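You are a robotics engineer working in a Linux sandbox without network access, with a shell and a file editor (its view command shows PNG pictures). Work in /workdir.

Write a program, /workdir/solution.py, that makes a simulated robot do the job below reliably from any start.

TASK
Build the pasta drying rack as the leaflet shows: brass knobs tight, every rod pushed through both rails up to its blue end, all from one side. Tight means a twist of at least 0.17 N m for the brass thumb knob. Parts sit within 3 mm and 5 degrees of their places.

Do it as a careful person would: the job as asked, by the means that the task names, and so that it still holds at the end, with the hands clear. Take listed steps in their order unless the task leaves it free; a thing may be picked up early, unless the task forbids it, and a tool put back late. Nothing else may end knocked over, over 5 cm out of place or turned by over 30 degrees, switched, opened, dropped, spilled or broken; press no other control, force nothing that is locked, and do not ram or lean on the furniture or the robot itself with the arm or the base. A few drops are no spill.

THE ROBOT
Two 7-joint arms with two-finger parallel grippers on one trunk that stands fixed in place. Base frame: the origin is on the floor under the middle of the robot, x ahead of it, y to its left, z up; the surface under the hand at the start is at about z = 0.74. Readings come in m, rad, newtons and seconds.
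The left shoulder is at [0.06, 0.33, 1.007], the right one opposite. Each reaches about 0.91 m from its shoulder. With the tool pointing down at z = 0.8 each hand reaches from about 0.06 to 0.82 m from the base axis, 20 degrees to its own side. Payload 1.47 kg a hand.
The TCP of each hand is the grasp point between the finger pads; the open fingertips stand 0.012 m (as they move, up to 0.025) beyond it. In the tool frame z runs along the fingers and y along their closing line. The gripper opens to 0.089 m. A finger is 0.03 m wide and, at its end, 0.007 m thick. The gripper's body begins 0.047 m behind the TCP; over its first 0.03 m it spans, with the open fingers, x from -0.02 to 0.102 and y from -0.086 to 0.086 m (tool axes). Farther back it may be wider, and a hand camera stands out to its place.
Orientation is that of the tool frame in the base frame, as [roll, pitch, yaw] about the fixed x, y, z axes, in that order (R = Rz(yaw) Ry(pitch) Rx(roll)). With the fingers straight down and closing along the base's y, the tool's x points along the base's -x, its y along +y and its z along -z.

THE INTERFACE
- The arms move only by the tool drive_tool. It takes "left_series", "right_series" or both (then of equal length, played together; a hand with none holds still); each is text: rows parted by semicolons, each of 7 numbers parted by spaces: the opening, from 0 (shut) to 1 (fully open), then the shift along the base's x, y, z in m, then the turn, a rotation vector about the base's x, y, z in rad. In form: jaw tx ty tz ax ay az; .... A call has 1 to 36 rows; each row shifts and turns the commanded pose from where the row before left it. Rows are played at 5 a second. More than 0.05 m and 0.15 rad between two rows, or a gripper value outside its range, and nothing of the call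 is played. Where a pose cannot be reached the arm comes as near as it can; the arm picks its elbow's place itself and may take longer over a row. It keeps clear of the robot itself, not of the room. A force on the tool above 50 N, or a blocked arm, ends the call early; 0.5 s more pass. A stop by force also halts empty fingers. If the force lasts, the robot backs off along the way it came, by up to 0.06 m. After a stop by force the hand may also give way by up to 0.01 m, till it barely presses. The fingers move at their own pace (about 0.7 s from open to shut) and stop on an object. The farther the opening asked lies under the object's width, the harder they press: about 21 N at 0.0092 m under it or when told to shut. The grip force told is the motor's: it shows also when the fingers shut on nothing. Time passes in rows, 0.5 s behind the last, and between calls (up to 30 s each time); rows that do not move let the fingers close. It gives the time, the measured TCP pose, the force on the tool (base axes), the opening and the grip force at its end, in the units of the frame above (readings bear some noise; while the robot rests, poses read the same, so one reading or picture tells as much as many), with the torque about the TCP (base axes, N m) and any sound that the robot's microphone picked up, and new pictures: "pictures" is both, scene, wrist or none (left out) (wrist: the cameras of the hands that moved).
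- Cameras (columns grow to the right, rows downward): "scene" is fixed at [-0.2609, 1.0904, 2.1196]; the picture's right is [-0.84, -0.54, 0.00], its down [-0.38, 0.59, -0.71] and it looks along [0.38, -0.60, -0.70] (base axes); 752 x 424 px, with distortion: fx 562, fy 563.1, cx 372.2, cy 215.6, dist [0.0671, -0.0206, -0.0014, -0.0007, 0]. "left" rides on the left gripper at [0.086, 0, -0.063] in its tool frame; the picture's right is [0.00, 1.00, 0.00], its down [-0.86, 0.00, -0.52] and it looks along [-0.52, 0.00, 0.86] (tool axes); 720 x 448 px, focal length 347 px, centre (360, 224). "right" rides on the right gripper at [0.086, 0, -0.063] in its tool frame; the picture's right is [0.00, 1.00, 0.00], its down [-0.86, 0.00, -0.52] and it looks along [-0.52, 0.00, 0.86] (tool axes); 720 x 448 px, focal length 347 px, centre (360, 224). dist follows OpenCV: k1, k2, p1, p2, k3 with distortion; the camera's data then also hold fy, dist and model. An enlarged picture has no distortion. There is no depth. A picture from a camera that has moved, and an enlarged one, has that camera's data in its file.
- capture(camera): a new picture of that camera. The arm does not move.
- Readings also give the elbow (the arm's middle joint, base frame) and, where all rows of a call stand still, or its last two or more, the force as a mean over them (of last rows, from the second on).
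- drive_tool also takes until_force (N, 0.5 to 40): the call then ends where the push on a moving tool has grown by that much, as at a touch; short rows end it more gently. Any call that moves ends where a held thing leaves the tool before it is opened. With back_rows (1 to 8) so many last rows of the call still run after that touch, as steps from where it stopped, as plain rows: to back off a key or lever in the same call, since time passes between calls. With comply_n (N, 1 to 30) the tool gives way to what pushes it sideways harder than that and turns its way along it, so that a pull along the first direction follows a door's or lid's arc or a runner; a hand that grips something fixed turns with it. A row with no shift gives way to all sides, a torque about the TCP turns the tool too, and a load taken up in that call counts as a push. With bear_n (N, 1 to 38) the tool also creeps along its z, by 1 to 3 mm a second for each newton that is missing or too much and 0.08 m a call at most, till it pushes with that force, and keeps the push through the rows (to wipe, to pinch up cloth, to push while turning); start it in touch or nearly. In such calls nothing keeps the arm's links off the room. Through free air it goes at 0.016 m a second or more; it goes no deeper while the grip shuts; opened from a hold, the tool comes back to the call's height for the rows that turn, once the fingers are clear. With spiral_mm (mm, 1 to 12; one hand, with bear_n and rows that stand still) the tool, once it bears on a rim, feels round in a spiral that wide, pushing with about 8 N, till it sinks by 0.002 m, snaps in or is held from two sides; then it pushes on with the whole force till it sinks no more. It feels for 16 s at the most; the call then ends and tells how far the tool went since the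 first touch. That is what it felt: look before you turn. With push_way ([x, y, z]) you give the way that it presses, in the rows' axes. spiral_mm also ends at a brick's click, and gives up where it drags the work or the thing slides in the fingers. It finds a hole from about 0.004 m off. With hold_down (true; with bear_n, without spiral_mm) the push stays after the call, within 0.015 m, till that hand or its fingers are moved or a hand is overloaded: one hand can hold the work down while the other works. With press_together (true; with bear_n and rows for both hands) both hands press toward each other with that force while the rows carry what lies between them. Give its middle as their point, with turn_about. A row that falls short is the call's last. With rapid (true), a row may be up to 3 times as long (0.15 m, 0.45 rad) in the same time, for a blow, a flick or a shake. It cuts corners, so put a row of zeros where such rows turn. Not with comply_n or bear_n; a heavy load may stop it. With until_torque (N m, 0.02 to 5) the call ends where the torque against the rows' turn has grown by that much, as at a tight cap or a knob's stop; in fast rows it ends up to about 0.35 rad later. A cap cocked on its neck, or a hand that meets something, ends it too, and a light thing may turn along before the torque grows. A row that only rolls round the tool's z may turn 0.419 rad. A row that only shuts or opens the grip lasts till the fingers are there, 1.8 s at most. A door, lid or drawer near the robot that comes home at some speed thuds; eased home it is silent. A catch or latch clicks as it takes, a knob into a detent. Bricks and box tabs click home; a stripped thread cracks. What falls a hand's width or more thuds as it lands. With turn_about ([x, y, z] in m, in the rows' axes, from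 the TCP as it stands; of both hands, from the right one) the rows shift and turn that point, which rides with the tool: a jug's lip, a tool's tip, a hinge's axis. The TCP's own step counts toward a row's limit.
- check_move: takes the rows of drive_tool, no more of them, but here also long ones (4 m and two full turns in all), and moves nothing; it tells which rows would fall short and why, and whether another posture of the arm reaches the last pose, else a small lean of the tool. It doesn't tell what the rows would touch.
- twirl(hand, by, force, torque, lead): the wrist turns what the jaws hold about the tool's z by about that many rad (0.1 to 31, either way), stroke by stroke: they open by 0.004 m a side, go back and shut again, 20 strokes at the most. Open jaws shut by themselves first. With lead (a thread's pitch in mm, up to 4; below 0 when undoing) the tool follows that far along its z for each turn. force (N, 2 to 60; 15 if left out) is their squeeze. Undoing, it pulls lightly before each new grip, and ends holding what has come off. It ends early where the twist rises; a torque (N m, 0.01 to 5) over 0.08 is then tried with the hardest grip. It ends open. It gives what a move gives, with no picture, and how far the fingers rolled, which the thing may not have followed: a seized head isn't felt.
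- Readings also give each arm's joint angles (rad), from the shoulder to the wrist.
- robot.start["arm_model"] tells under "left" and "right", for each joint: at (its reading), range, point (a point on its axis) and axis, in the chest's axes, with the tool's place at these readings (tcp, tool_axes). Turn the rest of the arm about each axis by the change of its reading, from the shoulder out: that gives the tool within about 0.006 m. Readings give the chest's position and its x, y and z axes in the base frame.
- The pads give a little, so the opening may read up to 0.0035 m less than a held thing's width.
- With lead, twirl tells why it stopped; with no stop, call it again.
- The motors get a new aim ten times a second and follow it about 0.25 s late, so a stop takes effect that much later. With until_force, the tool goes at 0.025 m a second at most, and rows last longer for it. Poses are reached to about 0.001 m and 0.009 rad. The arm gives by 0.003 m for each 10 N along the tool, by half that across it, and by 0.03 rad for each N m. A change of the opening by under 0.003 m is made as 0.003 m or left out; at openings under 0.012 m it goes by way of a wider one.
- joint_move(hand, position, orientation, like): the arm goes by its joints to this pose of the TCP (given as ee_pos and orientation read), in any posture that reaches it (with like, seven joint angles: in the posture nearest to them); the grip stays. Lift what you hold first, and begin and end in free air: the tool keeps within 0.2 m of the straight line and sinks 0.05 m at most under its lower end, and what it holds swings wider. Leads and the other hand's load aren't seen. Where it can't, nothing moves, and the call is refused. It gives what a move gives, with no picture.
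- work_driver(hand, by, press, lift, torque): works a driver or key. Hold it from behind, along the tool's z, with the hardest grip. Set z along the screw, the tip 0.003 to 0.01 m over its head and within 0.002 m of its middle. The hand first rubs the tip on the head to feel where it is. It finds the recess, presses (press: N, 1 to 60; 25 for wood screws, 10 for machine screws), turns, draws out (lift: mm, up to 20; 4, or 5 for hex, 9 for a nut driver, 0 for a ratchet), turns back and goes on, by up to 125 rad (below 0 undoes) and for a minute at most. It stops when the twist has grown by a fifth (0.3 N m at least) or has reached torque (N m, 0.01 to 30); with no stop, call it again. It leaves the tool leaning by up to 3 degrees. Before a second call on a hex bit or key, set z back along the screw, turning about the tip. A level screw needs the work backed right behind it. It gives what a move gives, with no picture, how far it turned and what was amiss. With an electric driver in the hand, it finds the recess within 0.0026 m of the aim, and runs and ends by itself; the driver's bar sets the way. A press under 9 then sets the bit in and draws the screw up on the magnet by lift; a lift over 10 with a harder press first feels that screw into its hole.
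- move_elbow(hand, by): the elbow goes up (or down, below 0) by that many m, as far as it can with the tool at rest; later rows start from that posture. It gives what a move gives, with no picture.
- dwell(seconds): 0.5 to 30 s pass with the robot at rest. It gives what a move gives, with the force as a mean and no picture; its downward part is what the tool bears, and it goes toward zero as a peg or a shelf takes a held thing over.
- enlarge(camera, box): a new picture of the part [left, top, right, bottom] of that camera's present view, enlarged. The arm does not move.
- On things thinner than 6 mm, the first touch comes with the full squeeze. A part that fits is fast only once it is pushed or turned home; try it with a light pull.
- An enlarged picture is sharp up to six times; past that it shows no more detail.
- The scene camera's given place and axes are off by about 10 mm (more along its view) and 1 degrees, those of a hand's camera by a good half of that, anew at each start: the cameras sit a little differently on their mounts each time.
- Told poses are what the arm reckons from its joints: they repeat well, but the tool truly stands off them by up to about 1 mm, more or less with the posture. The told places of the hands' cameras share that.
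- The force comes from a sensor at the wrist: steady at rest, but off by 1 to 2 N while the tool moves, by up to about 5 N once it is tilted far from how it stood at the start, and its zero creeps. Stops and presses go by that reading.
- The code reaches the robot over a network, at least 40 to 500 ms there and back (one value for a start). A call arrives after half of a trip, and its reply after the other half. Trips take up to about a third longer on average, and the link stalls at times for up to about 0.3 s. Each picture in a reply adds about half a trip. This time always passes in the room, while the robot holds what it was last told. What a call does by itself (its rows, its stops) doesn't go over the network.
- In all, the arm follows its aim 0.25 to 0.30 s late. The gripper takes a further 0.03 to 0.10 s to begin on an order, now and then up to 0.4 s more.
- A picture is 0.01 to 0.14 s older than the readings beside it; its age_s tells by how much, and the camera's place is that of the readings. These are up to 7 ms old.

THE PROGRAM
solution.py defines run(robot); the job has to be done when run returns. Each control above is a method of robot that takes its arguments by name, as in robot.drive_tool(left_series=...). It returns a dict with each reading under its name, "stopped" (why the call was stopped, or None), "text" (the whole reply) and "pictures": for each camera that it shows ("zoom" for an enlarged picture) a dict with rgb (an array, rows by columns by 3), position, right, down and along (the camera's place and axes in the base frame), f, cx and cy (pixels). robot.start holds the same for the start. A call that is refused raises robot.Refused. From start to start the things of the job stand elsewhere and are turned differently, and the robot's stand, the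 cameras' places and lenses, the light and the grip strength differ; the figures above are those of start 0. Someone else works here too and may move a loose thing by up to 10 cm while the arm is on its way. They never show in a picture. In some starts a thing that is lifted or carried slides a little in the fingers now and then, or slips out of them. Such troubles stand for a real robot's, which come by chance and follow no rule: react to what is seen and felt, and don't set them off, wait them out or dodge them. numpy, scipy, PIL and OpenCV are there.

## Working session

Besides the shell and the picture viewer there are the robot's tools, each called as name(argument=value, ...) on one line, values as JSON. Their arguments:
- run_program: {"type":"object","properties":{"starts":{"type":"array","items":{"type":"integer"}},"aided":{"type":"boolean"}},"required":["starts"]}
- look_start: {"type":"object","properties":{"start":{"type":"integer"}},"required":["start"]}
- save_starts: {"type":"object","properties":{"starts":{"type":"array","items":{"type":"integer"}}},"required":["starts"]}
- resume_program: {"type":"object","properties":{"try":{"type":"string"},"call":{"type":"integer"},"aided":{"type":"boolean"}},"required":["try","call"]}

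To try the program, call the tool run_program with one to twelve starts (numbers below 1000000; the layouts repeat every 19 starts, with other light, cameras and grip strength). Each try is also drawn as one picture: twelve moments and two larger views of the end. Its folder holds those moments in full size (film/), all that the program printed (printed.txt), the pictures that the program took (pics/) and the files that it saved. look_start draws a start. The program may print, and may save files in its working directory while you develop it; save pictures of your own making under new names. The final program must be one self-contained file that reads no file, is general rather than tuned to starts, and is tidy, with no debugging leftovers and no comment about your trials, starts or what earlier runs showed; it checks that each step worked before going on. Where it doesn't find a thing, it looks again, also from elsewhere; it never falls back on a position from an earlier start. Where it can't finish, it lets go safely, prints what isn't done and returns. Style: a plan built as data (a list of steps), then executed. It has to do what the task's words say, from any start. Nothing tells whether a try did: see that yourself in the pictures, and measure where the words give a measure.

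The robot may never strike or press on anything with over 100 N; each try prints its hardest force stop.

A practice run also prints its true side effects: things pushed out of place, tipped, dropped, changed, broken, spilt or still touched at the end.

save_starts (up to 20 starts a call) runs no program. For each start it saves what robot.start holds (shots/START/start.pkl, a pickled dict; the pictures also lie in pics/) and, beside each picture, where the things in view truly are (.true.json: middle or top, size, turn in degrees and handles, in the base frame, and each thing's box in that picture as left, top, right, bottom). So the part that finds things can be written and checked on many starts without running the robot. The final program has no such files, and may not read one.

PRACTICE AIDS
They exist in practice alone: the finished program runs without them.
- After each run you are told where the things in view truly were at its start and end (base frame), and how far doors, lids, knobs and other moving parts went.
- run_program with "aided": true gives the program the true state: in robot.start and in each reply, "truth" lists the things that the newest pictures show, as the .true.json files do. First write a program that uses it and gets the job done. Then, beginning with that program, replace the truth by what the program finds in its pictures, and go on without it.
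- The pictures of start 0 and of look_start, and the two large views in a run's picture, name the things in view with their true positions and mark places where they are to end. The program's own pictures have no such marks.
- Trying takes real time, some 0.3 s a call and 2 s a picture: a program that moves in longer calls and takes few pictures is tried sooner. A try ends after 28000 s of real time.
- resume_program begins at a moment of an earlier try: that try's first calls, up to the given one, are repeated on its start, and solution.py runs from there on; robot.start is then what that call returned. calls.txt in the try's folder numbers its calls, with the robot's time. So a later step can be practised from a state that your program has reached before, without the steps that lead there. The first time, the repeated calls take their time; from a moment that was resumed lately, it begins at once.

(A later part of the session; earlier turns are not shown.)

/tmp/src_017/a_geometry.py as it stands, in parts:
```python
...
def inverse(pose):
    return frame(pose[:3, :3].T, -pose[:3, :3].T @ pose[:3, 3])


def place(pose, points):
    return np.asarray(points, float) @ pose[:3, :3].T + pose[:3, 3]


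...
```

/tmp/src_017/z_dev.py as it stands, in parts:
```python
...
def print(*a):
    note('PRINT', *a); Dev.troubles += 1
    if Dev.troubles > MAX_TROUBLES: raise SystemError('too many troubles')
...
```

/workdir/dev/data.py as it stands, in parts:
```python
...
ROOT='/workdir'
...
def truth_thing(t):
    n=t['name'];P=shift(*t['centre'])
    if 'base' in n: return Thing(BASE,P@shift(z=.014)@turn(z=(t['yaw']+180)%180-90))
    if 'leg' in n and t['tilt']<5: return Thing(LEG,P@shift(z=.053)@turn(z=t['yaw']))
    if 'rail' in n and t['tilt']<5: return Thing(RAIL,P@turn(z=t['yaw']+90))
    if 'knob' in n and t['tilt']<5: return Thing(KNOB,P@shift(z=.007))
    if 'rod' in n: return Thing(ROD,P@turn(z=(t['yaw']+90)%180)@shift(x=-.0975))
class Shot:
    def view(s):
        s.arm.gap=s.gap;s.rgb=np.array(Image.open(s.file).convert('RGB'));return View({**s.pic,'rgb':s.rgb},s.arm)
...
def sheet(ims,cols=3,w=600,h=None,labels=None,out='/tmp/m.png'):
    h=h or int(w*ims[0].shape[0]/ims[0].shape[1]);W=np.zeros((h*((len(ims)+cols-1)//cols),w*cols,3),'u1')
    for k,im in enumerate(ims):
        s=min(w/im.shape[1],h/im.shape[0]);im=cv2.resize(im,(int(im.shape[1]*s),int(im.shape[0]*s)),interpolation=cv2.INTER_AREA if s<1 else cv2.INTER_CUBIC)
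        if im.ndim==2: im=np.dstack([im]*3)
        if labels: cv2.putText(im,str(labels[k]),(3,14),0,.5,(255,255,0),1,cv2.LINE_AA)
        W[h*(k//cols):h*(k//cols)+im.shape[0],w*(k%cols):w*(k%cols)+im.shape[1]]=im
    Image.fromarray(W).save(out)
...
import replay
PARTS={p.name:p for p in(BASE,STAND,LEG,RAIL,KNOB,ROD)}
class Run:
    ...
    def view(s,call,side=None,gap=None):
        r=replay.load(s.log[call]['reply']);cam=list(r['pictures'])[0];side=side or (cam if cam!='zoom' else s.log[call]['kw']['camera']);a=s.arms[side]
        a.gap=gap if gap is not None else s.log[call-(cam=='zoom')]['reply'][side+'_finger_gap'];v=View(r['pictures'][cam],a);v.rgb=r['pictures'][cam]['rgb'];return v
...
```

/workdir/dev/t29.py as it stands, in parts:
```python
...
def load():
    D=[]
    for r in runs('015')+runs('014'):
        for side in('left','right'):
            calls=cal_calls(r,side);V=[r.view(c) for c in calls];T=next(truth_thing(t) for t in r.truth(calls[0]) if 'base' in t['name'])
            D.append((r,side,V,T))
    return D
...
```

```bash
cd /workdir && sed -n '/=== mount rail -1/,/=== flip/p' runs/017_start63/out.txt | cut -c1-200 | head -60; echo; grep -h 'press rod' runs/015_*/out.txt | tr '\n' ';' | sed 's/   press rod//g'; echo; grep -h -B8 -A3 'press rod' runs/017_start67/out.txt | cut -c1-170
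```

```text
=== mount rail -1 t 236.6 call 94
   hold left [0.523 0.293 0.753] grasp 0 lean [0. 0.] [-0.  0.] roll 4 47 stretch 0.39 0.54
   c96 inspect rail 0.86 [-0.3 -0.8 -0.1  0.3  0.1  0. ] true [-0.7  1.6  0.1] tilt 0
   c98 inspect rail 0.71 [-0.   6.1  0.  -0.   0.   0.2] true [29.3  1.6  0.1] tilt 0
   c104 sight_load rail 0.99 [-0.   0.2 -0.6 -0.   0.8  0. ] true [29.3  5.1  0.7] tilt 0
   c104 track_rack base 0.98 [ 0.5  0.  -0.  -0.  -0.  -0. ] true [-1.7  1.7  0. ] tilt 0
   push rail home [-0.6  0.3 -5.  -0.1  0.5 -0. ] free [0.1 0.4 0.7]
   c109 track_rack base 0.97 [-1.1  0.6 -1.  -0.   0.  -0. ] true [-0.6  1.1  1. ] tilt 0
   c109 measure rail 0.30 LOW [ 0.   0.6 -9.1 -0.1  0.   0.1] true [ 24.2   4.9 -29.9] tilt 36
   c109 measure rail 0.30 LOW [  0.    0.6 -13.6  -0.1  -0.1   0. ] true [ 24.2   4.9 -30.4] tilt 36
   c111 track_rack base 0.95 [ 0.2 -0.3 -1.  -0.1 -0.  -0. ] true [-0.8  1.4  1. ] tilt 0
   c111 measure rail 0.50 LOW [-0.   0.3  5.1 -0.1  0.   0.9] true [ 24.    5.4 -44.1] tilt 36
   c111 measure rail 0.51 LOW [ 0.   0.3  0.9 -0.1 -0.   0.8] true [ 24.    5.5 -44.9] tilt 36
   c115 track_rack base 0.94 [-0.1  0.3 -0.4 -0.3 -0.1 -0. ] true [-0.7  1.1  0.4] tilt 0
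   c115 measure rail 0.43 LOW [ 0.  -1.4 -5.3  0.   0.   0.9] true [ 23.9   6.8 -33.7] tilt 36
   c115 measure rail 0.43 LOW [  0.   -1.4 -10.1   0.    0.    0.9] true [ 23.9   6.8 -33.9] tilt 36
PRINT Trouble the rail is not in its place
   TRUTH [('base', [0.496, 0.035, 0.754], -83.0, 0), (' leg', [0.637, -0.034, 0.84], -83.0, 3), (' leg', [0.613, 0.135, 0.84], -83.0, 0), (' leg', [0.379, -0.065, 0.84], -173.0, 0), (' leg', [0.359, 0
   c120 find_rack base 0.69 [-1.5  1.6  0.1 -0.1 -0.1 -0. ] true [ 0.8 -0.5 -0.1] tilt 0
   c120 track_rack base 0.82 [-0.  -0.1 -0.   0.1 -0.  -0. ] true [ 0.8 -0.4 -0.1] tilt 0
   c120 find_rack base 0.69 [  1.2 -14.4   0.1  -0.1  -0.1   4.4] true [ 0.8 -0.5 -0.1] tilt 0
   c120 track_rack base 0.82 [-0.  -0.1 -0.   0.1 -0.  -0. ] true [ 0.8 -0.5 -0.1] tilt 0
   find leg 0 of 0 0s []
   hold left [0.551 0.251 0.753] grasp 1 lean [  0. -10.] [  1. -10.] roll 11 47 stretch 0.38 0.5
   c137 inspect rail 0.84 [ 0.6  0.1 -0.   0.1 -0.1  0.5] true [-0.5  1.6  0. ] tilt 0
   c139 inspect rail 0.95 [-0. -0.  0. -0.  0. -0.] true [-0.5  1.6  0. ] tilt 0
   c145 sight_load rail 0.98 [-0.   0.  -0.6 -0.   0.8  0. ] true [0.  0.9 0.3] tilt 0
   c145 track_rack base 0.95 [ 2.  -2.1 -0.3 -0.  -0.   0.1] true [-1.2  1.6  0.3] tilt 0
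   push rail MISSED [-0.5  0.1 43.1  0.   0.2 -0. ] touch [-0.5 -0.2  0.8]
   c151 sight_load rail 0.98 [-0.   0.2  0.8 -0.   8.   0.1] true [-1.2  1.5 -0.2] tilt 8
   c151 track_rack base 0.99 [ 0.2 -0.2 -0.  -0.  -0.   0. ] true [-1.4  1.8  0. ] tilt 0
   push rail MISSED [-0.   0.4 43.6  0.1 -0.1 -0.3] touch [-0.4 -0.3  0.9]
   c157 sight_load rail 0.00 LOW [ 0.   0.7  5.2 -0.   1.8 -0.5] true [-2.8  2.4 -6.6] tilt 9
PRINT Trouble the rail sits badly in the fingers
   TRUTH [('base', [0.496, 0.035, 0.754], -83.0, 0), (' leg', [0.636, -0.033, 0.84], -83.0, 2), (' leg', [0.613, 0.135, 0.84], -83.0, 0), (' leg', [0.379, -0.064, 0.84], -173.0, 0), (' leg', [0.359, 0
   put_down [ 550.5  251.4  753.     0.1   -0.1 -178. ] c 161
=== mount rail 1 t 381.2 call 163
PRINT Trouble no rail lies within reach
   TRUTH [('base', [0.496, 0.035, 0.754], -83.0, 0), (' leg', [0.636, -0.033, 0.84], -83.0, 2), (' leg', [0.613, 0.135, 0.84], -83.0, 0), (' leg', [0.379, -0.064, 0.84], -173.0, 0), (' leg', [0.359, 0
   c168 find_rack base 0.68 [-2.1  2.4  0.3 -0.1 -0.1 -0.1] true [ 0.7 -0.5 -0.3] tilt 0
   c168 track_rack base 0.81 [-0.1 -0.1  0.1  0.  -0.1 -0. ] true [ 0.7 -0.5 -0.4] tilt 0
   c168 find_rack base 0.68 [ -1.7 -14.4   0.2  -0.1  -0.1   4.4] true [ 0.7 -0.6 -0.2] tilt 0
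   c168 track_rack base 0.81 [-0.1 -0.1  0.1  0.  -0.1 -0. ] true [ 0.7 -0.5 -0.4] tilt 0
   find leg 0 of 0 0s []
   find rail 1 of 2 8s [[0.549, 0.251, 0.753]]
   hold left [0.549 0.251 0.753] grasp 0 lean [-0.  0.] [-0.  0.] roll 11 33 stretch 0.42 0.43
   c185 inspect rail 0.88 [-0.  -0.8 -0.1  0.2  0.2  0.2] true [-0.2  1.6  0.1] tilt 0
   c187 inspect rail 0.91 [-0.  -0.3  0.  -0.   0.1 -0.1] true [-0.3  1.2  0. ] tilt 0
     call 191 t 453.9  ['heard: thud', 'stopped in row 10 (left hand): the held thing left the tool; the commanded pose is now the measured one']
PRINT Trouble the part slipped out of the fingers
   TRUTH [('base', [0.496, 0.035, 0.754], -83.0, 0), (' leg', [0.636, -0.033, 0.84], -83.0, 2), (' leg', [0.613, 0.135, 0.84], -83.0, 0), (' leg', [0.379, -0.064, 0.84], -173.0, 0), ('rail', [0.549, 0
=== flip (-1, 1) t 456.8 call 193

 25.7 -> -4.4; 24.3 -> -4.0; 22.8 -> -3.6; 23.0 -> -4.8; 23.0 -> -4.6; 22.5 -> -5.1; 23.4 -> -5.0; 23.9 -> -5.4; 23.1 -> -6.0; 16.7 -> -6.4; 17.4 -> -5.5; 17.0 -> -7.4; 17.0 -> -8.1; 16.9 -> -6.9; 25.7 -> -6.2; 22.0 -> -5.0; 24.3 -> -5.5; 24.4 -> -5.5; 23.8 -> -5.1; 25.1 -> -5.0; 23.4 -> -4.1; 14.5 -> -5.9; 14.8 -> -5.9; 21.0 -> -6.3; 22.1 -> -7.1; 25.9 -> -4.5; 24.8 -> -5.6; 25.3 -> -5.9; 23.3 -> -5.1; 25.2 -> -5.0; 27.3 -> -6.5; 25.4 -> -6.7; 9.5 -> -5.8; 25.4 -> -5.9; 24.6 -> -5.6; 22.4 -> -5.6; 26.2 -> -5.9; 24.7 -> -4.0; 23.2 -> -4.4; 20.9 -> -4.7;
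     call 297 t 699.3  ['stops so far: 2, the hardest at 54 N']
   c297 track_rack base 0.96 [-0.5  0.5  1.2  0.4  0.1  0.1] true [ 1.9 -2.2 -1.2] tilt 0
   c297 sight_seat rail 0.78 [ 0.  -0.4  1.3  0.  -0.  -0.1] true 
   c297 measure rod 0.87 [-2.8 -0.8 -0.8  0.  -0.4  0.1] true [ 1.5 -0.3 -2.2] tilt 90
     call 298 t 700.8  ['stops so far: 2, the hardest at 54 N']
     call 299 t 702.2  ['stops so far: 2, the hardest at 54 N']
     call 300 t 707.2  ['stops so far: 2, the hardest at 54 N']
     call 301 t 708.3  ['stops so far: 2, the hardest at 54 N']
   press rod 25.5 -> -9.6
=== drop rod 2 t 708.3 call 301
   hold right [ 0.61  -0.331  0.759] grasp 0 lean [25. -0.] [ 23. -31.] roll -78 -110 stretch 0.52 0.35
     call 302 t 711.5  ['stops so far: 2, the hardest at 54 N']
--
     call 360 t 851.9  ['stops so far: 2, the hardest at 54 N']
   c360 track_rack base 0.97 [-0.6 -0.5  1.4  0.2 -0.  -0.1] true [ 1.9 -1.5 -1.4] tilt 0
   c360 sight_seat rail 0.79 [ 0.1 -0.1  1.5  0.  -0.  -0.1] true 
   c360 measure rod 0.89 [-7.8 -1.3 -0.7  0.  -0.   0. ] true [ 1.5 -0.3 -2. ] tilt 90
     call 361 t 853.4  ['stops so far: 2, the hardest at 54 N']
     call 362 t 857.3  ['stops so far: 2, the hardest at 54 N']
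     call 363 t 862.3  ['stops so far: 2, the hardest at 54 N']
     call 364 t 863.4  ['stops so far: 2, the hardest at 54 N']
   press rod 30.2 -> -3.2
=== drop rod 1 t 863.4 call 364
   hold right [ 0.485 -0.331  0.759] grasp 0 lean [ 26. -28.] [ 23. -31.] roll -68 -111 stretch 0.3 0.32
     call 365 t 867.3  ['stops so far: 2, the hardest at 54 N']
--
     call 408 t 967.9  ['stops so far: 2, the hardest at 54 N']
   c408 track_rack base 0.97 [-0.7 -0.8  1.4  0.2 -0.1 -0.1] true [ 2.4 -1.6 -1.4] tilt 0
   c408 sight_seat rail 0.81 [ 0.2 -0.1  1.5  0.1 -0.  -0.1] true 
   c408 measure rod 0.91 [-7.9 -1.2 -0.6  0.  -0.2  0.2] true [ 1.3  0.1 -2.2] tilt 90
     call 409 t 969.6  ['stops so far: 2, the hardest at 54 N']
     call 410 t 973.5  ['stops so far: 2, the hardest at 54 N']
     call 411 t 978.7  ['stops so far: 2, the hardest at 54 N']
     call 412 t 979.8  ['stops so far: 2, the hardest at 54 N']
   press rod 30.1 -> -11.5
PRINT Trouble the rod does not go home
   TRUTH [('base', [0.532, -0.032, 0.754], -96.0, 0), (' leg', [0.65, -0.13, 0.84], -96.0, 0), (' leg', [0.668, 0.039, 0.84], -96.0, 0), (' leg', [0.396, -0.103, 0.84], 1
     call 413 t 980.8  ['stops so far: 2, the hardest at 54 N']
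```

```bash
cd /workdir && grep -E -B3 -A2 'left the tool' runs/01[3-7]_*/out.txt | grep -E 'hold|left the tool|TRUTH' | cut -c1-150 | grep -v TRUTH; ls runs/017_start63 runs/017_start63/film | head -40
```

```text
runs/013_start8/out.txt:   call 118 t 210.4 ['stopped in row 4 (left hand): the held thing left the tool; the commanded pose is now the measured one']
runs/014_start21/out.txt:     call 194 t 377.7  ['stopped in row 14 (left hand): the held thing left the tool; the commanded pose is now the measured 
runs/014_start29/out.txt:     call 206 t 399.4  ['heard: thud', 'stopped in row 6 (left hand): the held thing left the tool; the commanded pose is now
runs/015_start40/out.txt-   hold left [0.552 0.453 0.749] cost 1.0 lean [ 5. -9.] roll 16 17
runs/015_start40/out.txt:     call 199 t 521.8  ['heard: thud', 'stopped in row 7 (left hand): the held thing left the tool; the commanded pose is now
runs/015_start43/out.txt-   hold left [0.586 0.346 0.826] cost 0.0 lean [-0.  0.] roll -3 -37
runs/015_start43/out.txt:     call 74 t 187.8  ['stopped in row 7 (left hand): the held thing left the tool; the commanded pose is now the measured on
runs/015_start45/out.txt-   hold left [0.575 0.239 0.753] cost 0.0 lean [ 0. -0.] roll 9 17
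runs/015_start45/out.txt:     call 123 t 281.4  ['heard: thud', 'stopped in row 4 (left hand): the held thing left the tool; the commanded pose is now
runs/015_start45/out.txt-   hold left [0.759 0.358 0.749] cost 1.0 lean [  3. -10.] roll 13 8
runs/015_start45/out.txt:     call 313 t 861.3  ['heard: thud', 'stopped in row 6 (left hand): the held thing left the tool; the commanded pose is now
runs/015_start46/out.txt:     call 511 t 1221.7  ['stopped in row 9 (right hand): the held thing left the tool; the commanded pose is now the measured
runs/015_start48/out.txt-   hold left [0.618 0.414 0.749] cost 0.0 lean [-0.  0.] roll 21 32
runs/015_start48/out.txt:     call 271 t 791.4  ['stopped in row 4 (left hand): the held thing left the tool; the commanded pose is now the measured o
runs/015_start50/out.txt:     call 477 t 1247.8  ['heard: thud', 'stopped in row 4 (right hand): the held thing left the tool; the commanded pose is n
runs/017_start57/out.txt-   hold left [0.415 0.46  0.749] grasp 7 lean [-27. -48.] [-35.  -0.] roll -52 89 stretch 0.23 0.39 STOPOVER [500.  322.3 756
runs/017_start57/out.txt:     call 129 t 313.3  ['stopped in row 4 (left hand): the held thing left the tool; the commanded pose is now the measured o
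runs/017_start58/out.txt-   hold right [ 0.494 -0.514  0.752] grasp 15 lean [-22.  13.] [-17. -63.] roll 81 8 stretch 0.43 0.26 STOPOVER [ 494.  -514.
runs/017_start58/out.txt:     call 68 t 199.7  ['stopped in row 3 (right hand): the held thing left the tool; the commanded pose is now the measured o
runs/017_start59/out.txt-   hold left [0.509 0.278 0.752] grasp 15 lean [25. -0.] [ -0. -65.] roll -81 7 stretch 0.41 0.25 STOPOVER [509. 278. 744. 18
runs/017_start59/out.txt:     call 149 t 351.0  ['stopped in row 3 (left hand): the held thing left the tool; the commanded pose is now the measured o
runs/017_start63/out.txt-   hold left [0.549 0.251 0.753] grasp 0 lean [-0.  0.] [-0.  0.] roll 11 33 stretch 0.42 0.43
runs/017_start63/out.txt:     call 191 t 453.9  ['heard: thud', 'stopped in row 10 (left hand): the held thing left the tool; the commanded pose is no
runs/017_start63:
calls.txt
film
film.png
fits.pkl
log.pkl
out.txt
pics
printed.txt
records.pkl
solution.py

runs/017_start63/film:
00_0s.png
01_38s.png
02_65s.png
03_131s.png
04_192s.png
05_272s.png
06_337s.png
07_464s.png
08_644s.png
09_843s.png
10_939s.png
11_1085s.png
```

```bash
cd /workdir/dev && sed -i 's/PARTS={p.name:p for p in(BASE,STAND,LEG,RAIL,KNOB,ROD)}/PARTS={p.name:p for p in(BASE,STAND,CRADLE,LEG,RAIL,KNOB,ROD)}/' data.py && cat > q.py <<'E'
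from data import *
for name in sys.argv[1:]:
    log=pickle.load(open(f'{ROOT}/runs/{name}/log.pkl','rb'));last=None
    for i,l in enumerate(log):
        T=l['reply'].get('truth') or []
        b=[t for t in T if 'base' in t['name']];rods=[t for t in T if 'rod' in t['name'] and t['centre'][2]>.89 and t['centre'][1]>-.2]
        if b and rods:
            B=truth_thing(b[0]).pose;s=str([(round(p[0]*1000),round(p[1]*1000-3.5,1)) for p in sorted((place(inverse(B),t['centre']).tolist() for t in rods),reverse=True)])+str(b[0]['centre'])
            if s!=last: print(name,i,l.get('tag'),s)
            last=s
E
python3 q.py 017_start67 015_start41 015_start44; python3 - <<'E'
import pickle,numpy as np
log=pickle.load(open('/workdir/runs/017_start67/log.pkl','rb'))
for i in list(range(294,303))+list(range(357,366))+list(range(403,414)):
    l=log[i];r=l['reply'];print(i,l['name'],{k:v for k,v in l['kw'].items() if 'series' not in k},np.round(r.get('right_ee_pos',0),4),np.round(r.get('right_orientation',0),2),r.get('right_contact_force'),r.get('right_finger_gap'),str(r.get('stopped'))[:40])
E
```

```text
017_start67 294 mount rod 3 [(97, -23.5)][0.532, -0.032, 0.754]
017_start67 300 mount rod 3 [(96, 11.6)][0.532, -0.032, 0.754]
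017_start67 301 mount rod 3 [(96, 1.6)][0.532, -0.032, 0.754]
017_start67 302 drop rod 2 [(96, 0.6)][0.532, -0.032, 0.754]
017_start67 357 mount rod 2 [(96, 3.6), (64, -22.9)][0.532, -0.032, 0.754]
017_start67 358 mount rod 2 [(96, -2.4), (65, -28.8)][0.532, -0.032, 0.754]
017_start67 363 mount rod 2 [(97, 5.6), (65, 10.4)][0.532, -0.032, 0.754]
017_start67 364 mount rod 2 [(96, 0.6), (64, 0.2)][0.532, -0.032, 0.754]
017_start67 405 mount rod 1 [(96, 1.6), (64, -0.8), (32, -22.2)][0.532, -0.032, 0.754]
017_start67 406 mount rod 1 [(97, -4.4), (65, -6.8), (32, -27.3)][0.532, -0.032, 0.754]
017_start67 407 mount rod 1 [(97, -4.4), (65, -6.8), (32, -28.3)][0.532, -0.032, 0.754]
017_start67 411 mount rod 1 [(99, 0.9), (67, -1.5), (35, 8.2)][0.532, -0.032, 0.754]
017_start67 412 mount rod 1 [(96, -6.5), (64, -7.9), (32, 0.8)][0.532, -0.032, 0.754]
015_start44 305 mount rod 3 [(79, -234.9)][0.496, 0.035, 0.754]
015_start44 306 mount rod 3 [(79, -235.9)][0.496, 0.035, 0.754]
015_start44 308 mount rod 3 [(96, -215.8)][0.496, 0.035, 0.754]
015_start44 309 mount rod 3 [(97, -56.7)][0.496, 0.035, 0.754]
015_start44 310 mount rod 3 [(97, -57.7)][0.496, 0.035, 0.754]
015_start44 312 mount rod 3 [(96, -57.6)][0.496, 0.035, 0.754]
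015_start44 313 mount rod 3 [(97, -21.4)][0.496, 0.035, 0.754]
015_start44 314 mount rod 3 [(96, -22.4)][0.496, 0.035, 0.754]
015_start44 319 mount rod 3 [(97, 6.8)][0.496, 0.035, 0.754]
015_start44 320 mount rod 3 [(97, -0.3)][0.496, 0.035, 0.754]
015_start44 328 mount rod 2 [(97, -0.3), (46, -233.9)][0.496, 0.035, 0.754]
015_start44 331 mount rod 2 [(97, -0.3), (66, -216.1)][0.496, 0.035, 0.754]
015_start44 332 mount rod 2 [(97, 0.7), (65, -56.8)][0.496, 0.035, 0.754]
015_start44 336 mount rod 2 [(97, -0.3), (64, -20.5)][0.496, 0.035, 0.754]
015_start44 342 mount rod 2 [(97, 5.8), (65, 7.7)][0.496, 0.035, 0.754]
015_start44 343 mount rod 2 [(97, -0.3), (65, -0.4)][0.496, 0.035, 0.754]
015_start44 349 mount rod 1 [(97, -0.3), (65, -0.4), (15, -232.1)][0.496, 0.035, 0.754]
015_start44 350 mount rod 1 [(97, -0.3), (65, -0.4), (15, -233.1)][0.496, 0.035, 0.754]
015_start44 352 mount rod 1 [(97, -0.3), (65, -0.4), (33, -218.1)][0.496, 0.035, 0.754]
015_start44 353 mount rod 1 [(97, 0.7), (65, 0.6), (32, -58.9)][0.496, 0.035, 0.754]
015_start44 356 mount rod 1 [(97, 0.7), (65, 0.6), (33, -57.9)][0.496, 0.035, 0.754]
015_start44 357 mount rod 1 [(97, 0.7), (65, 0.6), (33, -36.8)][0.496, 0.035, 0.754]
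015_start44 358 mount rod 1 [(97, -10.7), (65, -10.3), (33, -47.1)][0.496, 0.031, 0.754]
015_start44 361 mount rod 1 [(97, -9.7), (65, -9.3), (33, -47.1)][0.496, 0.03, 0.754]
015_start44 362 mount rod 1 [(97, -0.6), (65, -0.2), (33, -38.1)][0.496, 0.03, 0.754]
015_start44 363 mount rod 1 [(97, -2.6), (64, -3.2), (33, -45.2)][0.496, 0.03, 0.754]
015_start44 364 mount rod 1 [(97, -2.6), (64, -3.2), (32, -45.1)][0.496, 0.03, 0.754]
015_start44 366 mount rod 1 [(97, -2.6), (64, -2.2), (32, -45.1)][0.496, 0.03, 0.754]
015_start44 367 mount rod 1 [(97, 1.4), (65, 1.7), (32, -38.0)][0.496, 0.03, 0.754]
015_start44 368 mount rod 1 [(97, -3.6), (64, -3.2), (31, -44.0)][0.496, 0.03, 0.754]
015_start44 369 mount rod 1 [(97, -3.6), (64, -3.2), (32, -44.1)][0.496, 0.03, 0.754]
015_start44 371 mount rod 1 [(97, -0.6), (65, -0.2), (33, -45.2)][0.496, 0.03, 0.754]
015_start44 372 mount rod 1 [(97, 1.4), (65, 0.7), (32, -20.0)][0.496, 0.03, 0.754]
015_start44 373 mount rod 1 [(96, -4.6), (64, -3.2), (33, -42.2)][0.496, 0.029, 0.754]
015_start44 374 mount rod 1 [(96, -4.6), (64, -3.2), (33, -43.2)][0.496, 0.029, 0.754]
015_start44 376 mount rod 1 [(97, -3.6), (64, -3.2), (32, -43.1)][0.496, 0.029, 0.754]
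015_start44 377 mount rod 1 [(97, -0.6), (65, -0.2), (32, -10.9)][0.496, 0.029, 0.754]
015_start44 378 mount rod 1 [(97, -1.6), (65, -0.2), (32, -10.9)][0.496, 0.029, 0.754]
015_start44 379 mount rod 1 [(97, -1.6), (64, -3.2), (32, -14.9)][0.496, 0.029, 0.754]
015_start44 383 mount rod 1 [(97, 6.5), (64, 4.8), (32, 8.2)][0.496, 0.029, 0.754]
015_start44 384 mount rod 1 [(97, -1.6), (65, -1.2), (32, -0.9)][0.496, 0.029, 0.754]
015_start44 393 mount rod 0 [(97, -1.6), (65, -1.2), (32, -0.9), (-1, -217.5)][0.496, 0.029, 0.754]
015_start44 394 mount rod 0 [(97, -0.6), (65, -0.2), (32, -0.9), (0, -58.8)][0.496, 0.029, 0.754]
015_start44 398 mount rod 0 [(97, -1.6), (65, -1.2), (32, -0.9), (1, -35.7)][0.496, 0.029, 0.754]
015_start44 399 mount rod 0 [(97, -10.0), (65, -10.2), (33, -10.4), (0, -44.7)][0.495, 0.021, 0.754]
015_start44 402 mount rod 0 [(97, -10.0), (65, -10.2), (33, -9.4), (0, -44.7)][0.495, 0.021, 0.754]
015_start44 403 mount rod 0 [(98, 0.0), (66, -0.2), (33, -0.4), (1, -35.7)][0.495, 0.021, 0.754]
015_start44 404 mount rod 0 [(97, -6.0), (65, -6.2), (33, -6.4), (1, -42.7)][0.495, 0.021, 0.754]
015_start44 405 mount rod 0 [(97, -7.0), (65, -6.2), (33, -6.4), (1, -42.7)][0.495, 0.021, 0.754]
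015_start44 407 mount rod 0 [(97, -5.0), (65, -5.2), (33, -4.4), (0, -44.7)][0.495, 0.021, 0.754]
015_start44 408 mount rod 0 [(96, -2.9), (64, -2.1), (33, -2.4), (0, -9.6)][0.495, 0.021, 0.754]
015_start44 409 mount rod 0 [(96, -2.9), (65, -3.2), (33, -2.4), (0, -10.6)][0.495, 0.021, 0.754]
015_start44 410 mount rod 0 [(97, -7.0), (65, -5.2), (33, -5.4), (1, -15.6)][0.495, 0.021, 0.754]
015_start44 414 mount rod 0 [(97, 0.1), (65, 1.9), (33, 1.7), (1, 7.5)][0.495, 0.021, 0.754]
015_start44 415 mount rod 0 [(97, 0.1), (65, -0.1), (32, 0.7), (0, 0.5)][0.495, 0.021, 0.754]
015_start44 424 mount rod -1 [(97, 0.1), (65, -0.1), (32, 0.7), (0, 0.5), (-31, -218.6)][0.495, 0.021, 0.754]
015_start44 425 mount rod -1 [(97, 0.1), (65, -0.1), (33, -0.4), (0, -0.5), (-31, -59.0)][0.495, 0.021, 0.754]
015_start44 426 mount rod -1 [(97, 0.1), (65, -0.1), (33, -0.4), (0, -0.5), (-31, -60.0)][0.495, 0.021, 0.754]
015_start44 429 mount rod -1 [(97, 0.1), (65, -0.1), (32, -0.3), (0, -0.5), (-31, -35.9)][0.495, 0.021, 0.754]
015_start44 430 mount rod -1 [(96, -7.9), (64, -9.1), (33, -9.4), (0, -9.6), (-31, -45.0)][0.494, 0.011, 0.754]
015_start44 431 mount rod -1 [(96, -8.9), (65, -9.2), (33, -9.4), (0, -9.6), (-31, -45.0)][0.494, 0.011, 0.754]
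015_start44 433 mount rod -1 [(96, -7.9), (64, -8.1), (33, -8.4), (1, -8.6), (-30, -45.1)][0.494, 0.01, 0.754]
015_start44 434 mount rod -1 [(97, 2.1), (65, 1.9), (33, 1.7), (0, 1.5), (-30, -35.0)][0.494, 0.01, 0.754]
015_start44 435 mount rod -1 [(97, -1.9), (64, -1.1), (32, -2.3), (0, -1.5), (-31, -44.0)][0.494, 0.01, 0.754]
015_start44 439 mount rod -1 [(96, 3.2), (64, 4.0), (32, 3.8), (0, 3.6), (-32, -9.8)][0.494, 0.01, 0.754]
015_start44 440 mount rod -1 [(96, 3.2), (64, 4.0), (32, 2.8), (0, 3.6), (-32, -9.8)][0.494, 0.011, 0.754]
015_start44 441 mount rod -1 [(97, -1.9), (64, -2.1), (32, -0.3), (0, -0.5), (-32, -15.7)][0.494, 0.011, 0.754]
015_start44 445 mount rod -1 [(96, 6.2), (64, 6.9), (32, 7.7), (0, 8.5), (-32, 8.3)][0.494, 0.011, 0.754]
015_start44 446 mount rod -1 [(97, -1.9), (64, -2.1), (32, -2.3), (0, -3.5), (-32, -1.7)][0.494, 0.011, 0.754]
015_start44 456 mount rod -2 [(97, -1.9), (64, -2.1), (32, -2.3), (0, -3.5), (-32, -1.7), (-64, -60.1)][0.494, 0.011, 0.754]
015_start44 457 mount rod -2 [(97, -1.9), (64, -2.1), (32, -2.3), (0, -3.5), (-32, -1.7), (-63, -60.2)][0.494, 0.011, 0.754]
015_start44 460 mount rod -2 [(96, 0.2), (65, -0.1), (32, -0.3), (0, -0.5), (-32, -0.7), (-64, -37.0)][0.494, 0.011, 0.754]
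015_start44 461 mount rod -2 [(97, -9.4), (65, -9.4), (33, -9.5), (0, -8.6), (-31, -8.8), (-62, -44.2)][0.491, 0.001, 0.754]
015_start44 462 mount rod -2 [(97, -9.4), (65, -9.4), (33, -9.5), (0, -8.6), (-31, -8.8), (-63, -45.2)][0.491, 0.001, 0.754]
015_start44 464 mount rod -2 [(97, -9.4), (65, -9.4), (33, -9.5), (0, -9.6), (-31, -9.8), (-62, -45.3)][0.491, 0.001, 0.754]
015_start44 465 mount rod -2 [(97, -0.3), (65, 0.6), (34, 0.4), (1, 0.3), (-31, 0.3), (-61, -35.3)][0.491, 0.001, 0.754]
015_start44 466 mount rod -2 [(97, -5.3), (65, -5.5), (33, -5.5), (1, -4.6), (-31, -4.7), (-62, -43.2)][0.491, 0.001, 0.754]
015_start44 469 mount rod -2 [(97, -5.3), (65, -5.5), (33, -5.5), (1, -4.6), (-31, -4.7), (-62, -44.2)][0.491, 0.001, 0.754]
015_start44 470 mount rod -2 [(97, -0.3), (65, 0.6), (33, -0.5), (0, 0.5), (-31, 0.3), (-63, -8.8)][0.491, 0.001, 0.754]
015_start44 471 mount rod -2 [(97, -0.3), (65, 1.6), (33, -0.5), (0, 0.5), (-32, 0.4), (-63, -8.8)][0.491, 0.001, 0.754]
015_start44 472 mount rod -2 [(96, -6.3), (64, -5.3), (33, -5.5), (1, -5.6), (-31, -4.7), (-64, -15.8)][0.491, 0.001, 0.754]
015_start44 476 mount rod -2 [(96, 2.8), (64, 3.7), (33, 3.5), (1, 3.4), (-31, 4.4), (-63, 9.3)][0.491, 0.001, 0.754]
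015_start44 477 mount rod -2 [(97, -0.3), (65, -0.4), (33, -0.5), (0, -0.5), (-31, -0.7), (-63, 0.2)][0.491, 0.001, 0.754]
015_start44 509 mount rod -3 [(97, -1.3), (65, -0.4), (33, -0.5), (0, -0.5), (-31, -0.7), (-63, -0.8), (-96, -60.3)][0.491, 0.001, 0.754]
015_start44 512 mount rod -3 [(97, -1.3), (65, -1.4), (32, -1.4), (0, -1.5), (-31, -0.7), (-63, -0.8), (-96, -60.3)][0.491, 0.001, 0.754]
015_start44 513 mount rod -3 [(97, -0.3), (65, 0.6), (33, 0.5), (0, 0.5), (-32, 0.4), (-63, 0.2), (-95, -36.2)][0.491, 0.001, 0.754]
015_start44 514 mount rod -3 [(96, -8.9), (65, -9.6), (33, -9.1), (0, -9.6), (-32, -9.1), (-63, -8.7), (-95, -45.7)][0.488, -0.008, 0.754]
015_start44 515 mount rod -3 [(96, -9.9), (65, -9.6), (33, -9.1), (0, -9.6), (-32, -9.1), (-63, -9.7), (-95, -45.7)][0.488, -0.008, 0.754]
015_start44 517 mount rod -3 [(96, -8.9), (65, -9.6), (33, -9.1), (0, -9.6), (-31, -9.2), (-63, -8.7), (-95, -46.7)][0.488, -0.008, 0.754]
015_start44 518 mount rod -3 [(97, 1.1), (65, 1.5), (33, 1.9), (1, 1.5), (-31, 1.8), (-63, 1.3), (-93, -34.8)][0.488, -0.008, 0.754]
015_start44 519 mount rod -3 [(96, -7.0), (64, -7.5), (33, -7.1), (1, -6.6), (-32, -7.1), (-63, -6.8), (-95, -43.7)][0.488, -0.008, 0.754]
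015_start44 520 mount rod -3 [(96, -7.0), (64, -7.5), (33, -7.1), (0, -7.6), (-32, -7.1), (-63, -6.8), (-95, -44.7)][0.488, -0.008, 0.754]
015_start44 522 mount rod -3 [(97, -5.0), (64, -4.5), (32, -5.0), (0, -4.5), (-32, -5.1), (-64, -4.6), (-96, -45.6)][0.488, -0.008, 0.754]
015_start44 523 mount rod -3 [(97, 1.1), (64, 1.6), (33, 1.0), (1, 1.5), (-32, 1.0), (-63, 1.3), (-96, -37.5)][0.488, -0.008, 0.754]
015_start44 524 mount rod -3 [(97, -4.0), (64, -4.5), (33, -4.1), (1, -4.6), (-32, -5.1), (-64, -4.6), (-96, -43.6)][0.488, -0.008, 0.754]
015_start44 527 mount rod -3 [(97, -5.0), (64, -4.5), (33, -5.1), (1, -4.6), (-32, -5.1), (-64, -4.6), (-94, -44.9)][0.488, -0.008, 0.754]
015_start44 528 mount rod -3 [(97, 2.1), (64, 2.6), (33, 1.9), (1, 2.4), (-32, 1.9), (-63, 2.3), (-94, -37.8)][0.488, -0.008, 0.754]
015_start44 529 mount rod -3 [(96, -2.9), (65, -2.5), (32, -3.0), (0, -2.5), (-31, -3.1), (-64, -2.7), (-94, -42.7)][0.488, -0.008, 0.754]
015_start44 530 mount rod -3 [(97, -3.0), (65, -3.5), (32, -3.0), (0, -2.5), (-31, -4.1), (-64, -2.7), (-94, -42.7)][0.488, -0.008, 0.754]
015_start44 532 mount rod -3 [(96, -2.9), (65, -2.5), (32, -3.0), (0, -2.5), (-31, -3.1), (-64, -2.7), (-96, -43.6)][0.488, -0.008, 0.754]
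015_start44 533 mount rod -3 [(97, 2.1), (64, 2.6), (33, 1.9), (1, 2.4), (-32, 1.9), (-64, 2.4), (-96, -25.4)][0.488, -0.008, 0.754]
015_start44 534 mount rod -3 [(97, -6.0), (64, -6.5), (33, -6.1), (1, -6.6), (-32, -7.1), (-63, -6.8), (-95, -43.7)][0.488, -0.008, 0.754]
015_start44 535 mount rod -3 [(97, -5.0), (64, -4.5), (33, -5.1), (1, -4.6), (-32, -5.1), (-63, -4.8), (-94, -42.7)][0.488, -0.008, 0.754]
015_start44 537 mount rod -3 [(97, -4.0), (64, -4.5), (33, -4.1), (1, -4.6), (-31, -4.1), (-64, -3.6), (-94, -42.7)][0.488, -0.008, 0.754]
015_start44 538 mount rod -3 [(97, 3.1), (64, 2.6), (33, 2.9), (1, 2.4), (-32, 1.9), (-64, 3.4), (-94, -34.7)][0.488, -0.008, 0.754]
015_start44 539 mount rod -3 [(97, -3.0), (65, -3.5), (32, -3.0), (1, -3.6), (-31, -3.1), (-64, -2.7), (-95, -41.6)][0.488, -0.008, 0.754]
015_start44 540 mount rod -3 [(97, -4.0), (65, -3.5), (32, -4.0), (1, -3.6), (-31, -4.1), (-64, -3.6), (-94, -41.8)][0.488, -0.008, 0.754]
015_start44 541 mount rod -3 [(97, -4.0), (64, -4.5), (32, -4.0), (1, -3.6), (-31, -4.1), (-64, -3.6), (-94, -41.8)][0.488, -0.008, 0.754]
015_start44 542 mount rod -3 [(96, 0.1), (65, 0.5), (33, -0.0), (1, 0.5), (-31, -0.2), (-63, 0.3), (-96, -42.5)][0.488, -0.008, 0.754]
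015_start44 543 mount rod -3 [(97, 3.1), (64, 2.6), (33, 2.9), (1, 2.4), (-31, 2.9), (-64, 3.4), (-96, -9.2)][0.488, -0.008, 0.754]
015_start44 544 mount rod -3 [(97, 3.1), (64, 2.6), (33, 2.9), (1, 2.4), (-31, 2.9), (-64, 2.4), (-96, -9.2)][0.488, -0.008, 0.754]
015_start44 545 mount rod -3 [(96, -0.9), (65, 0.5), (33, -1.0), (1, 0.5), (-32, 1.0), (-63, 0.3), (-96, -15.3)][0.488, -0.008, 0.754]
015_start44 549 mount rod -3 [(96, 7.2), (64, 7.7), (33, 6.0), (1, 7.5), (-32, 8.0), (-63, 8.4), (-95, 8.9)][0.488, -0.008, 0.754]
015_start44 550 mount rod -3 [(96, 0.1), (64, 0.6), (33, -0.0), (1, 0.5), (-32, 1.0), (-63, 0.3), (-95, 0.8)][0.488, -0.008, 0.754]
294 drive_tool {'pictures': 'none', 'until_force': 4.5} [ 0.6144 -0.164   0.9222] [ 3.14  0.44 -1.68] [-0.4, -0.1, -0.5] 0.0156 None
295 drive_tool {'pictures': 'none'} [ 0.6143 -0.1641  0.9223] [ 3.14  0.44 -1.68] [-0.4, -0.2, -0.3] 0.0252 None
296 drive_tool {'pictures': 'none'} [ 0.6118 -0.1843  0.9687] [-3.14  0.44 -1.68] [-0.3, 0.5, -0.7] 0.0252 None
297 drive_tool {'pictures': 'wrist'} [ 0.6122 -0.1847  0.9682] [-3.14  0.44 -1.68] [-0.5, 0.1, -0.2] 0.0252 None
298 drive_tool {'pictures': 'none'} [ 0.6122 -0.1847  0.9682] [-3.14  0.44 -1.68] [-0.6, 0.2, -0.2] 0.0 None
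299 drive_tool {'pictures': 'none'} [ 0.6082 -0.2103  0.9211] [ 3.14  0.44 -1.68] [-0.3, 0.3, -0.6] 0.0 None
300 drive_tool {'pictures': 'none', 'until_force': 4.5} [ 0.6137 -0.1628  0.9221] [-3.14  0.43 -1.68] [-0.6, -2.9, -0.6] 0.0 None
301 drive_tool {'pictures': 'none'} [ 0.6116 -0.1731  0.9484] [-3.14  0.44 -1.68] [-0.3, 0.5, -0.8] 0.0 None
302 drive_tool {'pictures': 'none'} [ 0.6103 -0.4637  0.8232] [-3.14  0.44 -1.57] [-0.1, -0.4, -0.6] 0.026 None
357 drive_tool {'pictures': 'none', 'until_force': 4.5} [ 0.5718 -0.1599  0.9263] [-2.57  0.38 -1.44] [-0.6, -0.1, -1.5] 0.016 None
358 drive_tool {'pictures': 'none'} [ 0.5726 -0.1594  0.9263] [-2.57  0.38 -1.44] [-0.5, 0.2, -1.2] 0.0256 None
359 drive_tool {'pictures': 'none'} [ 0.547  -0.1791  0.9651] [-2.57  0.38 -1.44] [-0.2, 0.3, -1.3] 0.0256 None
360 drive_tool {'pictures': 'wrist'} [ 0.5474 -0.1789  0.9652] [-2.57  0.38 -1.44] [-0.2, 0.5, -1.2] 0.0256 None
361 drive_tool {'pictures': 'none'} [ 0.5474 -0.1789  0.9652] [-2.57  0.38 -1.44] [-0.1, 0.7, -1.2] 0.0 None
362 drive_tool {'pictures': 'none'} [ 0.5596 -0.1955  0.9257] [-3.14 -0.26  0.36] [-0.6, 0.1, -0.6] 0.0 None
363 drive_tool {'pictures': 'none', 'until_force': 4.5} [ 0.5644 -0.1501  0.9254] [-3.14 -0.26  0.36] [-1.1, -1.8, 0.2] 0.0 stopped in row 21 (right hand): the forc
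364 drive_tool {'pictures': 'none'} [ 0.5572 -0.1522  0.9546] [-3.14 -0.26  0.36] [-1.0, 0.3, -0.2] 0.0 None
365 drive_tool {'pictures': 'none'} [ 0.4524 -0.4632  0.8148] [-2.57  0.38 -1.34] [-0.3, 0.7, -1.1] 0.026 None
403 enlarge {'camera': 'right', 'box': [299, 364, 385, 444]} 0 0 None None None
404 drive_tool {'pictures': 'none'} [ 0.523  -0.349   0.9212] [-2.58  0.38 -1.43] [-1.1, 0.6, -1.1] 0.0156 None
405 drive_tool {'pictures': 'none', 'until_force': 4.5} [ 0.5428 -0.1557  0.9222] [-2.58  0.38 -1.43] [-0.1, -0.2, -1.9] 0.0156 None
406 drive_tool {'pictures': 'none'} [ 0.5421 -0.1557  0.9227] [-2.58  0.38 -1.43] [-0.3, 0.2, -0.8] 0.0252 None
407 drive_tool {'pictures': 'none'} [ 0.5179 -0.1751  0.9615] [-2.58  0.38 -1.43] [-0.3, 0.3, -1.0] 0.0252 None
408 drive_tool {'pictures': 'wrist'} [ 0.5182 -0.1749  0.9614] [-2.58  0.38 -1.43] [-0.6, 0.4, -1.2] 0.0252 None
409 drive_tool {'pictures': 'none'} [ 0.5182 -0.1749  0.9614] [-2.58  0.38 -1.43] [-0.7, 0.4, -1.2] 0.0 None
410 drive_tool {'pictures': 'none'} [ 0.5272 -0.1929  0.9262] [ 3.14 -0.26  0.4 ] [-0.3, 0.3, 0.5] 0.0 None
411 drive_tool {'pictures': 'none', 'until_force': 4.5} [ 0.5327 -0.1391  0.926 ] [ 3.14 -0.26  0.4 ] [-1.9, -1.0, -0.1] 0.0 None
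412 drive_tool {'pictures': 'none'} [ 0.5254 -0.1419  0.9551] [ 3.14 -0.26  0.4 ] [-1.0, 0.4, 0.2] 0.0 None
413 drive_tool {'pictures': 'none'} [ 0.5255 -0.1419  0.9549] [ 3.13 -0.26  0.4 ] [-0.8, 0.2, 0.0] 0.01 None
```

```bash
cd /workdir/dev && cat > q.py <<'E'
from data import *
for d in sorted(glob.glob(ROOT+'/runs/017_*')):
    if not os.path.exists(d+'/records.pkl'): continue
    for k,r in enumerate(pickle.load(open(d+'/records.pkl','rb'))):
        t=r.get('truth');print(d[-2:],k,r['what'],r['part'],len(r.get('survey',[])),r['close'],t and (t['centre'],t['yaw'],t['tilt']))
print(t.keys(),t)
E
python3 q.py; sed -n '/=== mount rail -1/,/=== flip/p' ../runs/017_start63/out.txt | grep -c .; grep -h 'find ' ../runs/017_start59/out.txt | cut -c1-200
```

```text
57 0 drop knob 8 [169, 170, 172, 173, 175, 176] ([0.415, 0.459, 0.747], -37.0, 0)
57 1 drop knob 8 [] None
57 2 drop rod 8 [] None
57 3 drop rod 8 [] None
57 4 drop rod 8 [] None
57 5 drop rod 8 [] None
58 0 laid knob 0 [56, 57, 59, 60, 62, 63] None
58 1 drop leg 8 [112, 114, 116] ([0.408, 0.345, 0.836], -90.0, 0)
58 2 drop leg 8 [157, 159, 161] ([0.528, 0.345, 0.836], -89.0, 0)
58 3 drop leg 8 [189, 191, 193] ([0.214, 0.048, 0.747], 180.0, 93)
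58 4 drop rail 8 [224, 226, 228] ([0.44, -0.096, 0.781], -83.0, 0)
58 5 drop rail 8 [262, 265, 267] ([0.421, 0.072, 0.749], 175.0, 90)
59 0 laid knob 0 [135, 136, 138, 139, 143, 144] None
59 1 drop knob 8 [178, 179, 181, 182, 184, 185] ([0.447, 0.288, 0.747], -149.0, 180)
59 2 drop knob 8 [214, 215, 217, 218, 220, 221] ([0.441, 0.076, 0.747], 77.0, 0)
59 3 drop rod 8 [256, 258, 260] ([0.619, -0.274, 0.764], -23.0, 98)
59 4 drop rod 8 [293, 295, 297] ([0.587, -0.261, 0.769], 47.0, 89)
59 5 drop rod 8 [324, 326, 328] ([0.695, -0.342, 0.759], -180.0, 90)
59 6 drop rod 8 [376, 378, 380] ([0.487, -0.264, 0.763], -33.0, 98)
60 0 laid knob 0 [53, 54, 56, 57, 59, 60] None
60 1 drop leg 8 [107, 109, 111] ([0.604, 0.568, 0.755], 67.0, 97)
60 2 drop leg 8 [161, 163, 165] ([0.458, -0.094, 0.777], -6.0, 90)
60 3 drop leg 8 [194, 196, 198] ([0.608, 0.278, 0.767], 90.0, 106)
60 4 drop rail 8 [230, 232, 234] ([0.529, 0.364, 0.749], 1.0, 90)
61 0 laid knob 0 [62, 63, 65, 66, 68, 69] None
61 1 drop leg 8 [119, 121, 123] ([0.691, 0.097, 0.84], -94.0, 0)
61 2 drop leg 8 [152, 154, 156] ([0.449, -0.037, 0.777], -49.0, 90)
61 3 drop leg 8 [184, 186, 188] ([0.688, 0.395, 0.836], -89.0, 0)
61 4 drop rail 8 [231, 233, 235] ([0.606, 0.062, 0.777], 142.0, 90)
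61 5 drop rail 8 [266, 269, 271] ([0.555, 0.084, 0.794], 85.0, 109)
62 0 laid knob 0 [136, 137, 139, 140, 142, 143] None
62 1 drop knob 8 [175, 176, 178, 179, 181, 182] ([0.499, 0.251, 0.747], 75.0, 0)
62 2 drop knob 8 [] None
62 3 drop knob 8 [] None
62 4 drop rod 8 [265, 267, 269] ([0.584, -0.297, 0.765], 179.0, 89)
62 5 drop rod 8 [305, 307, 309] ([0.595, -0.337, 0.759], -180.0, 90)
62 6 drop rod 8 [357, 359, 361] ([0.567, -0.295, 0.764], 172.0, 90)
62 7 drop rod 8 [394, 396, 398] ([0.494, -0.293, 0.766], -168.0, 87)
63 0 laid knob 0 [208, 209, 211, 212, 214, 215] None
63 1 drop knob 8 [252, 253, 255, 256, 258, 259] ([0.637, -0.012, 0.779], -158.0, 90)
63 2 drop knob 8 [289, 290, 292, 293, 295, 296] ([0.34, 0.321, 0.747], -37.0, 0)
63 3 drop knob 8 [] None
63 4 drop rod 8 [355, 357, 359] ([0.539, -0.219, 0.769], -125.0, 90)
63 5 drop rod 8 [390, 392, 394] ([0.594, -0.184, 0.762], -14.0, 97)
63 6 drop rod 8 [421, 423, 425] ([0.642, -0.238, 0.762], -174.0, 88)
63 7 drop rod 8 [460, 462, 464] ([0.545, -0.195, 0.766], 13.0, 87)
64 0 laid knob 0 [137, 138, 140, 141, 145, 146] None
64 1 drop knob 8 [183, 184, 186, 187, 189, 190] ([0.464, 0.386, 0.751], 95.0, 90)
64 2 drop knob 8 [] None
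64 3 drop rod 8 [245, 247, 249] ([0.503, -0.247, 0.765], -5.0, 89)
64 4 drop rod 8 [284, 286, 288] ([0.544, -0.186, 0.761], -30.0, 82)
64 5 drop rod 8 [319, 321, 323] ([0.528, -0.197, 0.758], -174.0, 85)
64 6 drop rod 8 [372, 374, 376] ([0.492, -0.188, 0.761], -143.0, 82)
65 0 laid knob 0 [62, 63, 67, 68, 70, 71] None
65 1 drop leg 8 [141, 143, 145] ([0.653, -0.126, 0.777], 25.0, 90)
65 2 drop leg 8 [175, 177, 179] ([0.453, -0.189, 0.777], 7.0, 90)
65 3 drop rail 10 [269, 271, 273] ([0.547, 0.037, 0.749], -6.0, 90)
66 0 laid knob 0 [55, 56, 58, 59, 61, 62] None
66 1 drop leg 8 [108, 110, 112] ([0.518, 0.345, 0.836], -90.0, 0)
66 2 drop leg 8 [153, 155, 157] ([0.578, 0.345, 0.836], -90.0, 0)
66 3 drop leg 8 [199, 201, 203] ([0.385, -0.006, 0.84], -165.0, 0)
66 4 drop rail 8 [234, 236, 238] ([0.555, -0.116, 0.781], -74.0, 0)
66 5 drop rail 8 [271, 274, 276] ([0.595, 0.163, 0.749], -94.0, 90)
67 0 laid knob 0 [146, 147, 149, 150, 152, 153] None
67 1 drop knob 8 [186, 187, 189, 190, 192, 193] ([0.483, 0.257, 0.747], -95.0, 0)
67 2 drop rod 8 [280, 282, 284] ([0.56, -0.303, 0.765], -2.0, 89)
67 3 drop rod 8 [334, 336, 338] ([0.614, -0.278, 0.76], 44.0, 96)
67 4 drop rod 8 [391, 393, 395] ([0.485, -0.337, 0.759], 0.0, 90)
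67 5 drop rod 8 [441, 443, 445] ([0.564, -0.031, 0.905], -6.0, 90)
70 0 laid knob 0 [61, 62, 64, 65, 67, 68] None
70 1 drop leg 8 [117, 119, 121] ([0.68, 0.084, 0.84], -94.0, 0)
70 2 drop leg 8 [151, 153, 155] ([0.45, 0.028, 0.777], 143.0, 90)
70 3 drop rail 8 [215, 217, 219] ([0.584, 0.055, 0.784], 175.0, 91)
70 4 drop rail 8 [249, 251, 253] ([0.748, 0.204, 0.749], -93.0, 90)
dict_keys(['name', 'centre', 'size', 'yaw', 'tilt', 'foot_top_z']) {'name': 'rack rail', 'centre': [0.748, 0.204, 0.749], 'size': [0.018, 0.286, 0.026], 'yaw': -93.0, 'tilt': 90, 'foot_top_z': [0.74, 0.758]}
52
   find rod 7 of 7 11s [[0.61, -0.333, 0.759], [0.525, -0.333, 0.759], [0.569, -0.334, 0.759], [0.485, -0.335, 0.759], [0.696, -0.333, 0.759], [0.443, -0.333, 0.758], [0.653, -0.334, 0.759]]
   find leg 4 of 4 13s [[0.629, 0.346, 0.827], [0.689, 0.345, 0.826], [0.569, 0.345, 0.826], [0.509, 0.345, 0.826]]
   find rail 2 of 2 8s [[0.54, 0.214, 0.753], [0.594, 0.136, 0.753]]
   find knob 4 of 4 4s [[0.432, 0.32, 0.749], [0.807, 0.309, 0.749], [0.552, 0.454, 0.749], [0.818, 0.175, 0.749]]
   find leg 0 of 0 0s []
   find rail 0 of 0 0s []
   find knob 4 of 4 4s [[0.818, 0.174, 0.749], [0.807, 0.31, 0.749], [0.447, 0.291, 0.749], [0.507, 0.28, 0.745]]
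   find leg 0 of 0 0s []
   find rail 0 of 0 0s []
   find knob 4 of 4 6s [[0.447, 0.291, 0.749], [0.51, 0.284, 0.745], [0.442, 0.076, 0.749], [0.814, 0.174, 0.752]]
   find rod 7 of 7 9s [[0.57, -0.333, 0.759], [0.485, -0.333, 0.759], [0.526, -0.333, 0.759], [0.653, -0.333, 0.759], [0.696, -0.333, 0.759], [0.61, -0.333, 0.759], [0.621, -0.268, 0.759]]
   find leg 0 of 0 0s []
   find rail 0 of 0 0s []
   find rod 6 of 7 9s [[0.526, -0.333, 0.759], [0.697, -0.333, 0.759], [0.568, -0.333, 0.759], [0.61, -0.333, 0.759], [0.653, -0.333, 0.759], [0.626, -0.27, 0.759]]
   find leg 0 of 0 0s []
   find rail 0 of 0 0s []
   find rod 6 of 7 9s [[0.526, -0.333, 0.759], [0.695, -0.338, 0.759], [0.569, -0.333, 0.759], [0.61, -0.333, 0.759], [0.653, -0.334, 0.76], [0.626, -0.27, 0.759]]
   find leg 0 of 0 0s []
   find rail 0 of 0 0s []
   find rod 5 of 6 10s [[0.568, -0.333, 0.759], [0.487, -0.259, 0.759], [0.61, -0.333, 0.759], [0.653, -0.333, 0.759], [0.626, -0.27, 0.759]]
   find leg 0 of 0 0s []
   find rail 0 of 0 0s []
```

```bash
cd /workdir/dev && cat > q.py <<'E'
from data import *
ims=[];lab=[]
for d in sorted(glob.glob(ROOT+'/runs/017_*')):
    R=None
    for k,r in enumerate(pickle.load(open(d+'/records.pkl','rb'))):
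        if r['part']=='knob' and r['close']:
            R=R or Run(os.path.basename(d))
            for c in (r['close'][1],r['close'][3]):
                ims.append(R.view(c).rgb);lab.append(f"{d[-2:]} {k} {r['what']} {r['truth']['tilt'] if r.get('truth') else ''}")
sheet(ims,8,190,190,lab)
E
python3 q.py
```

```text
(no output)
```

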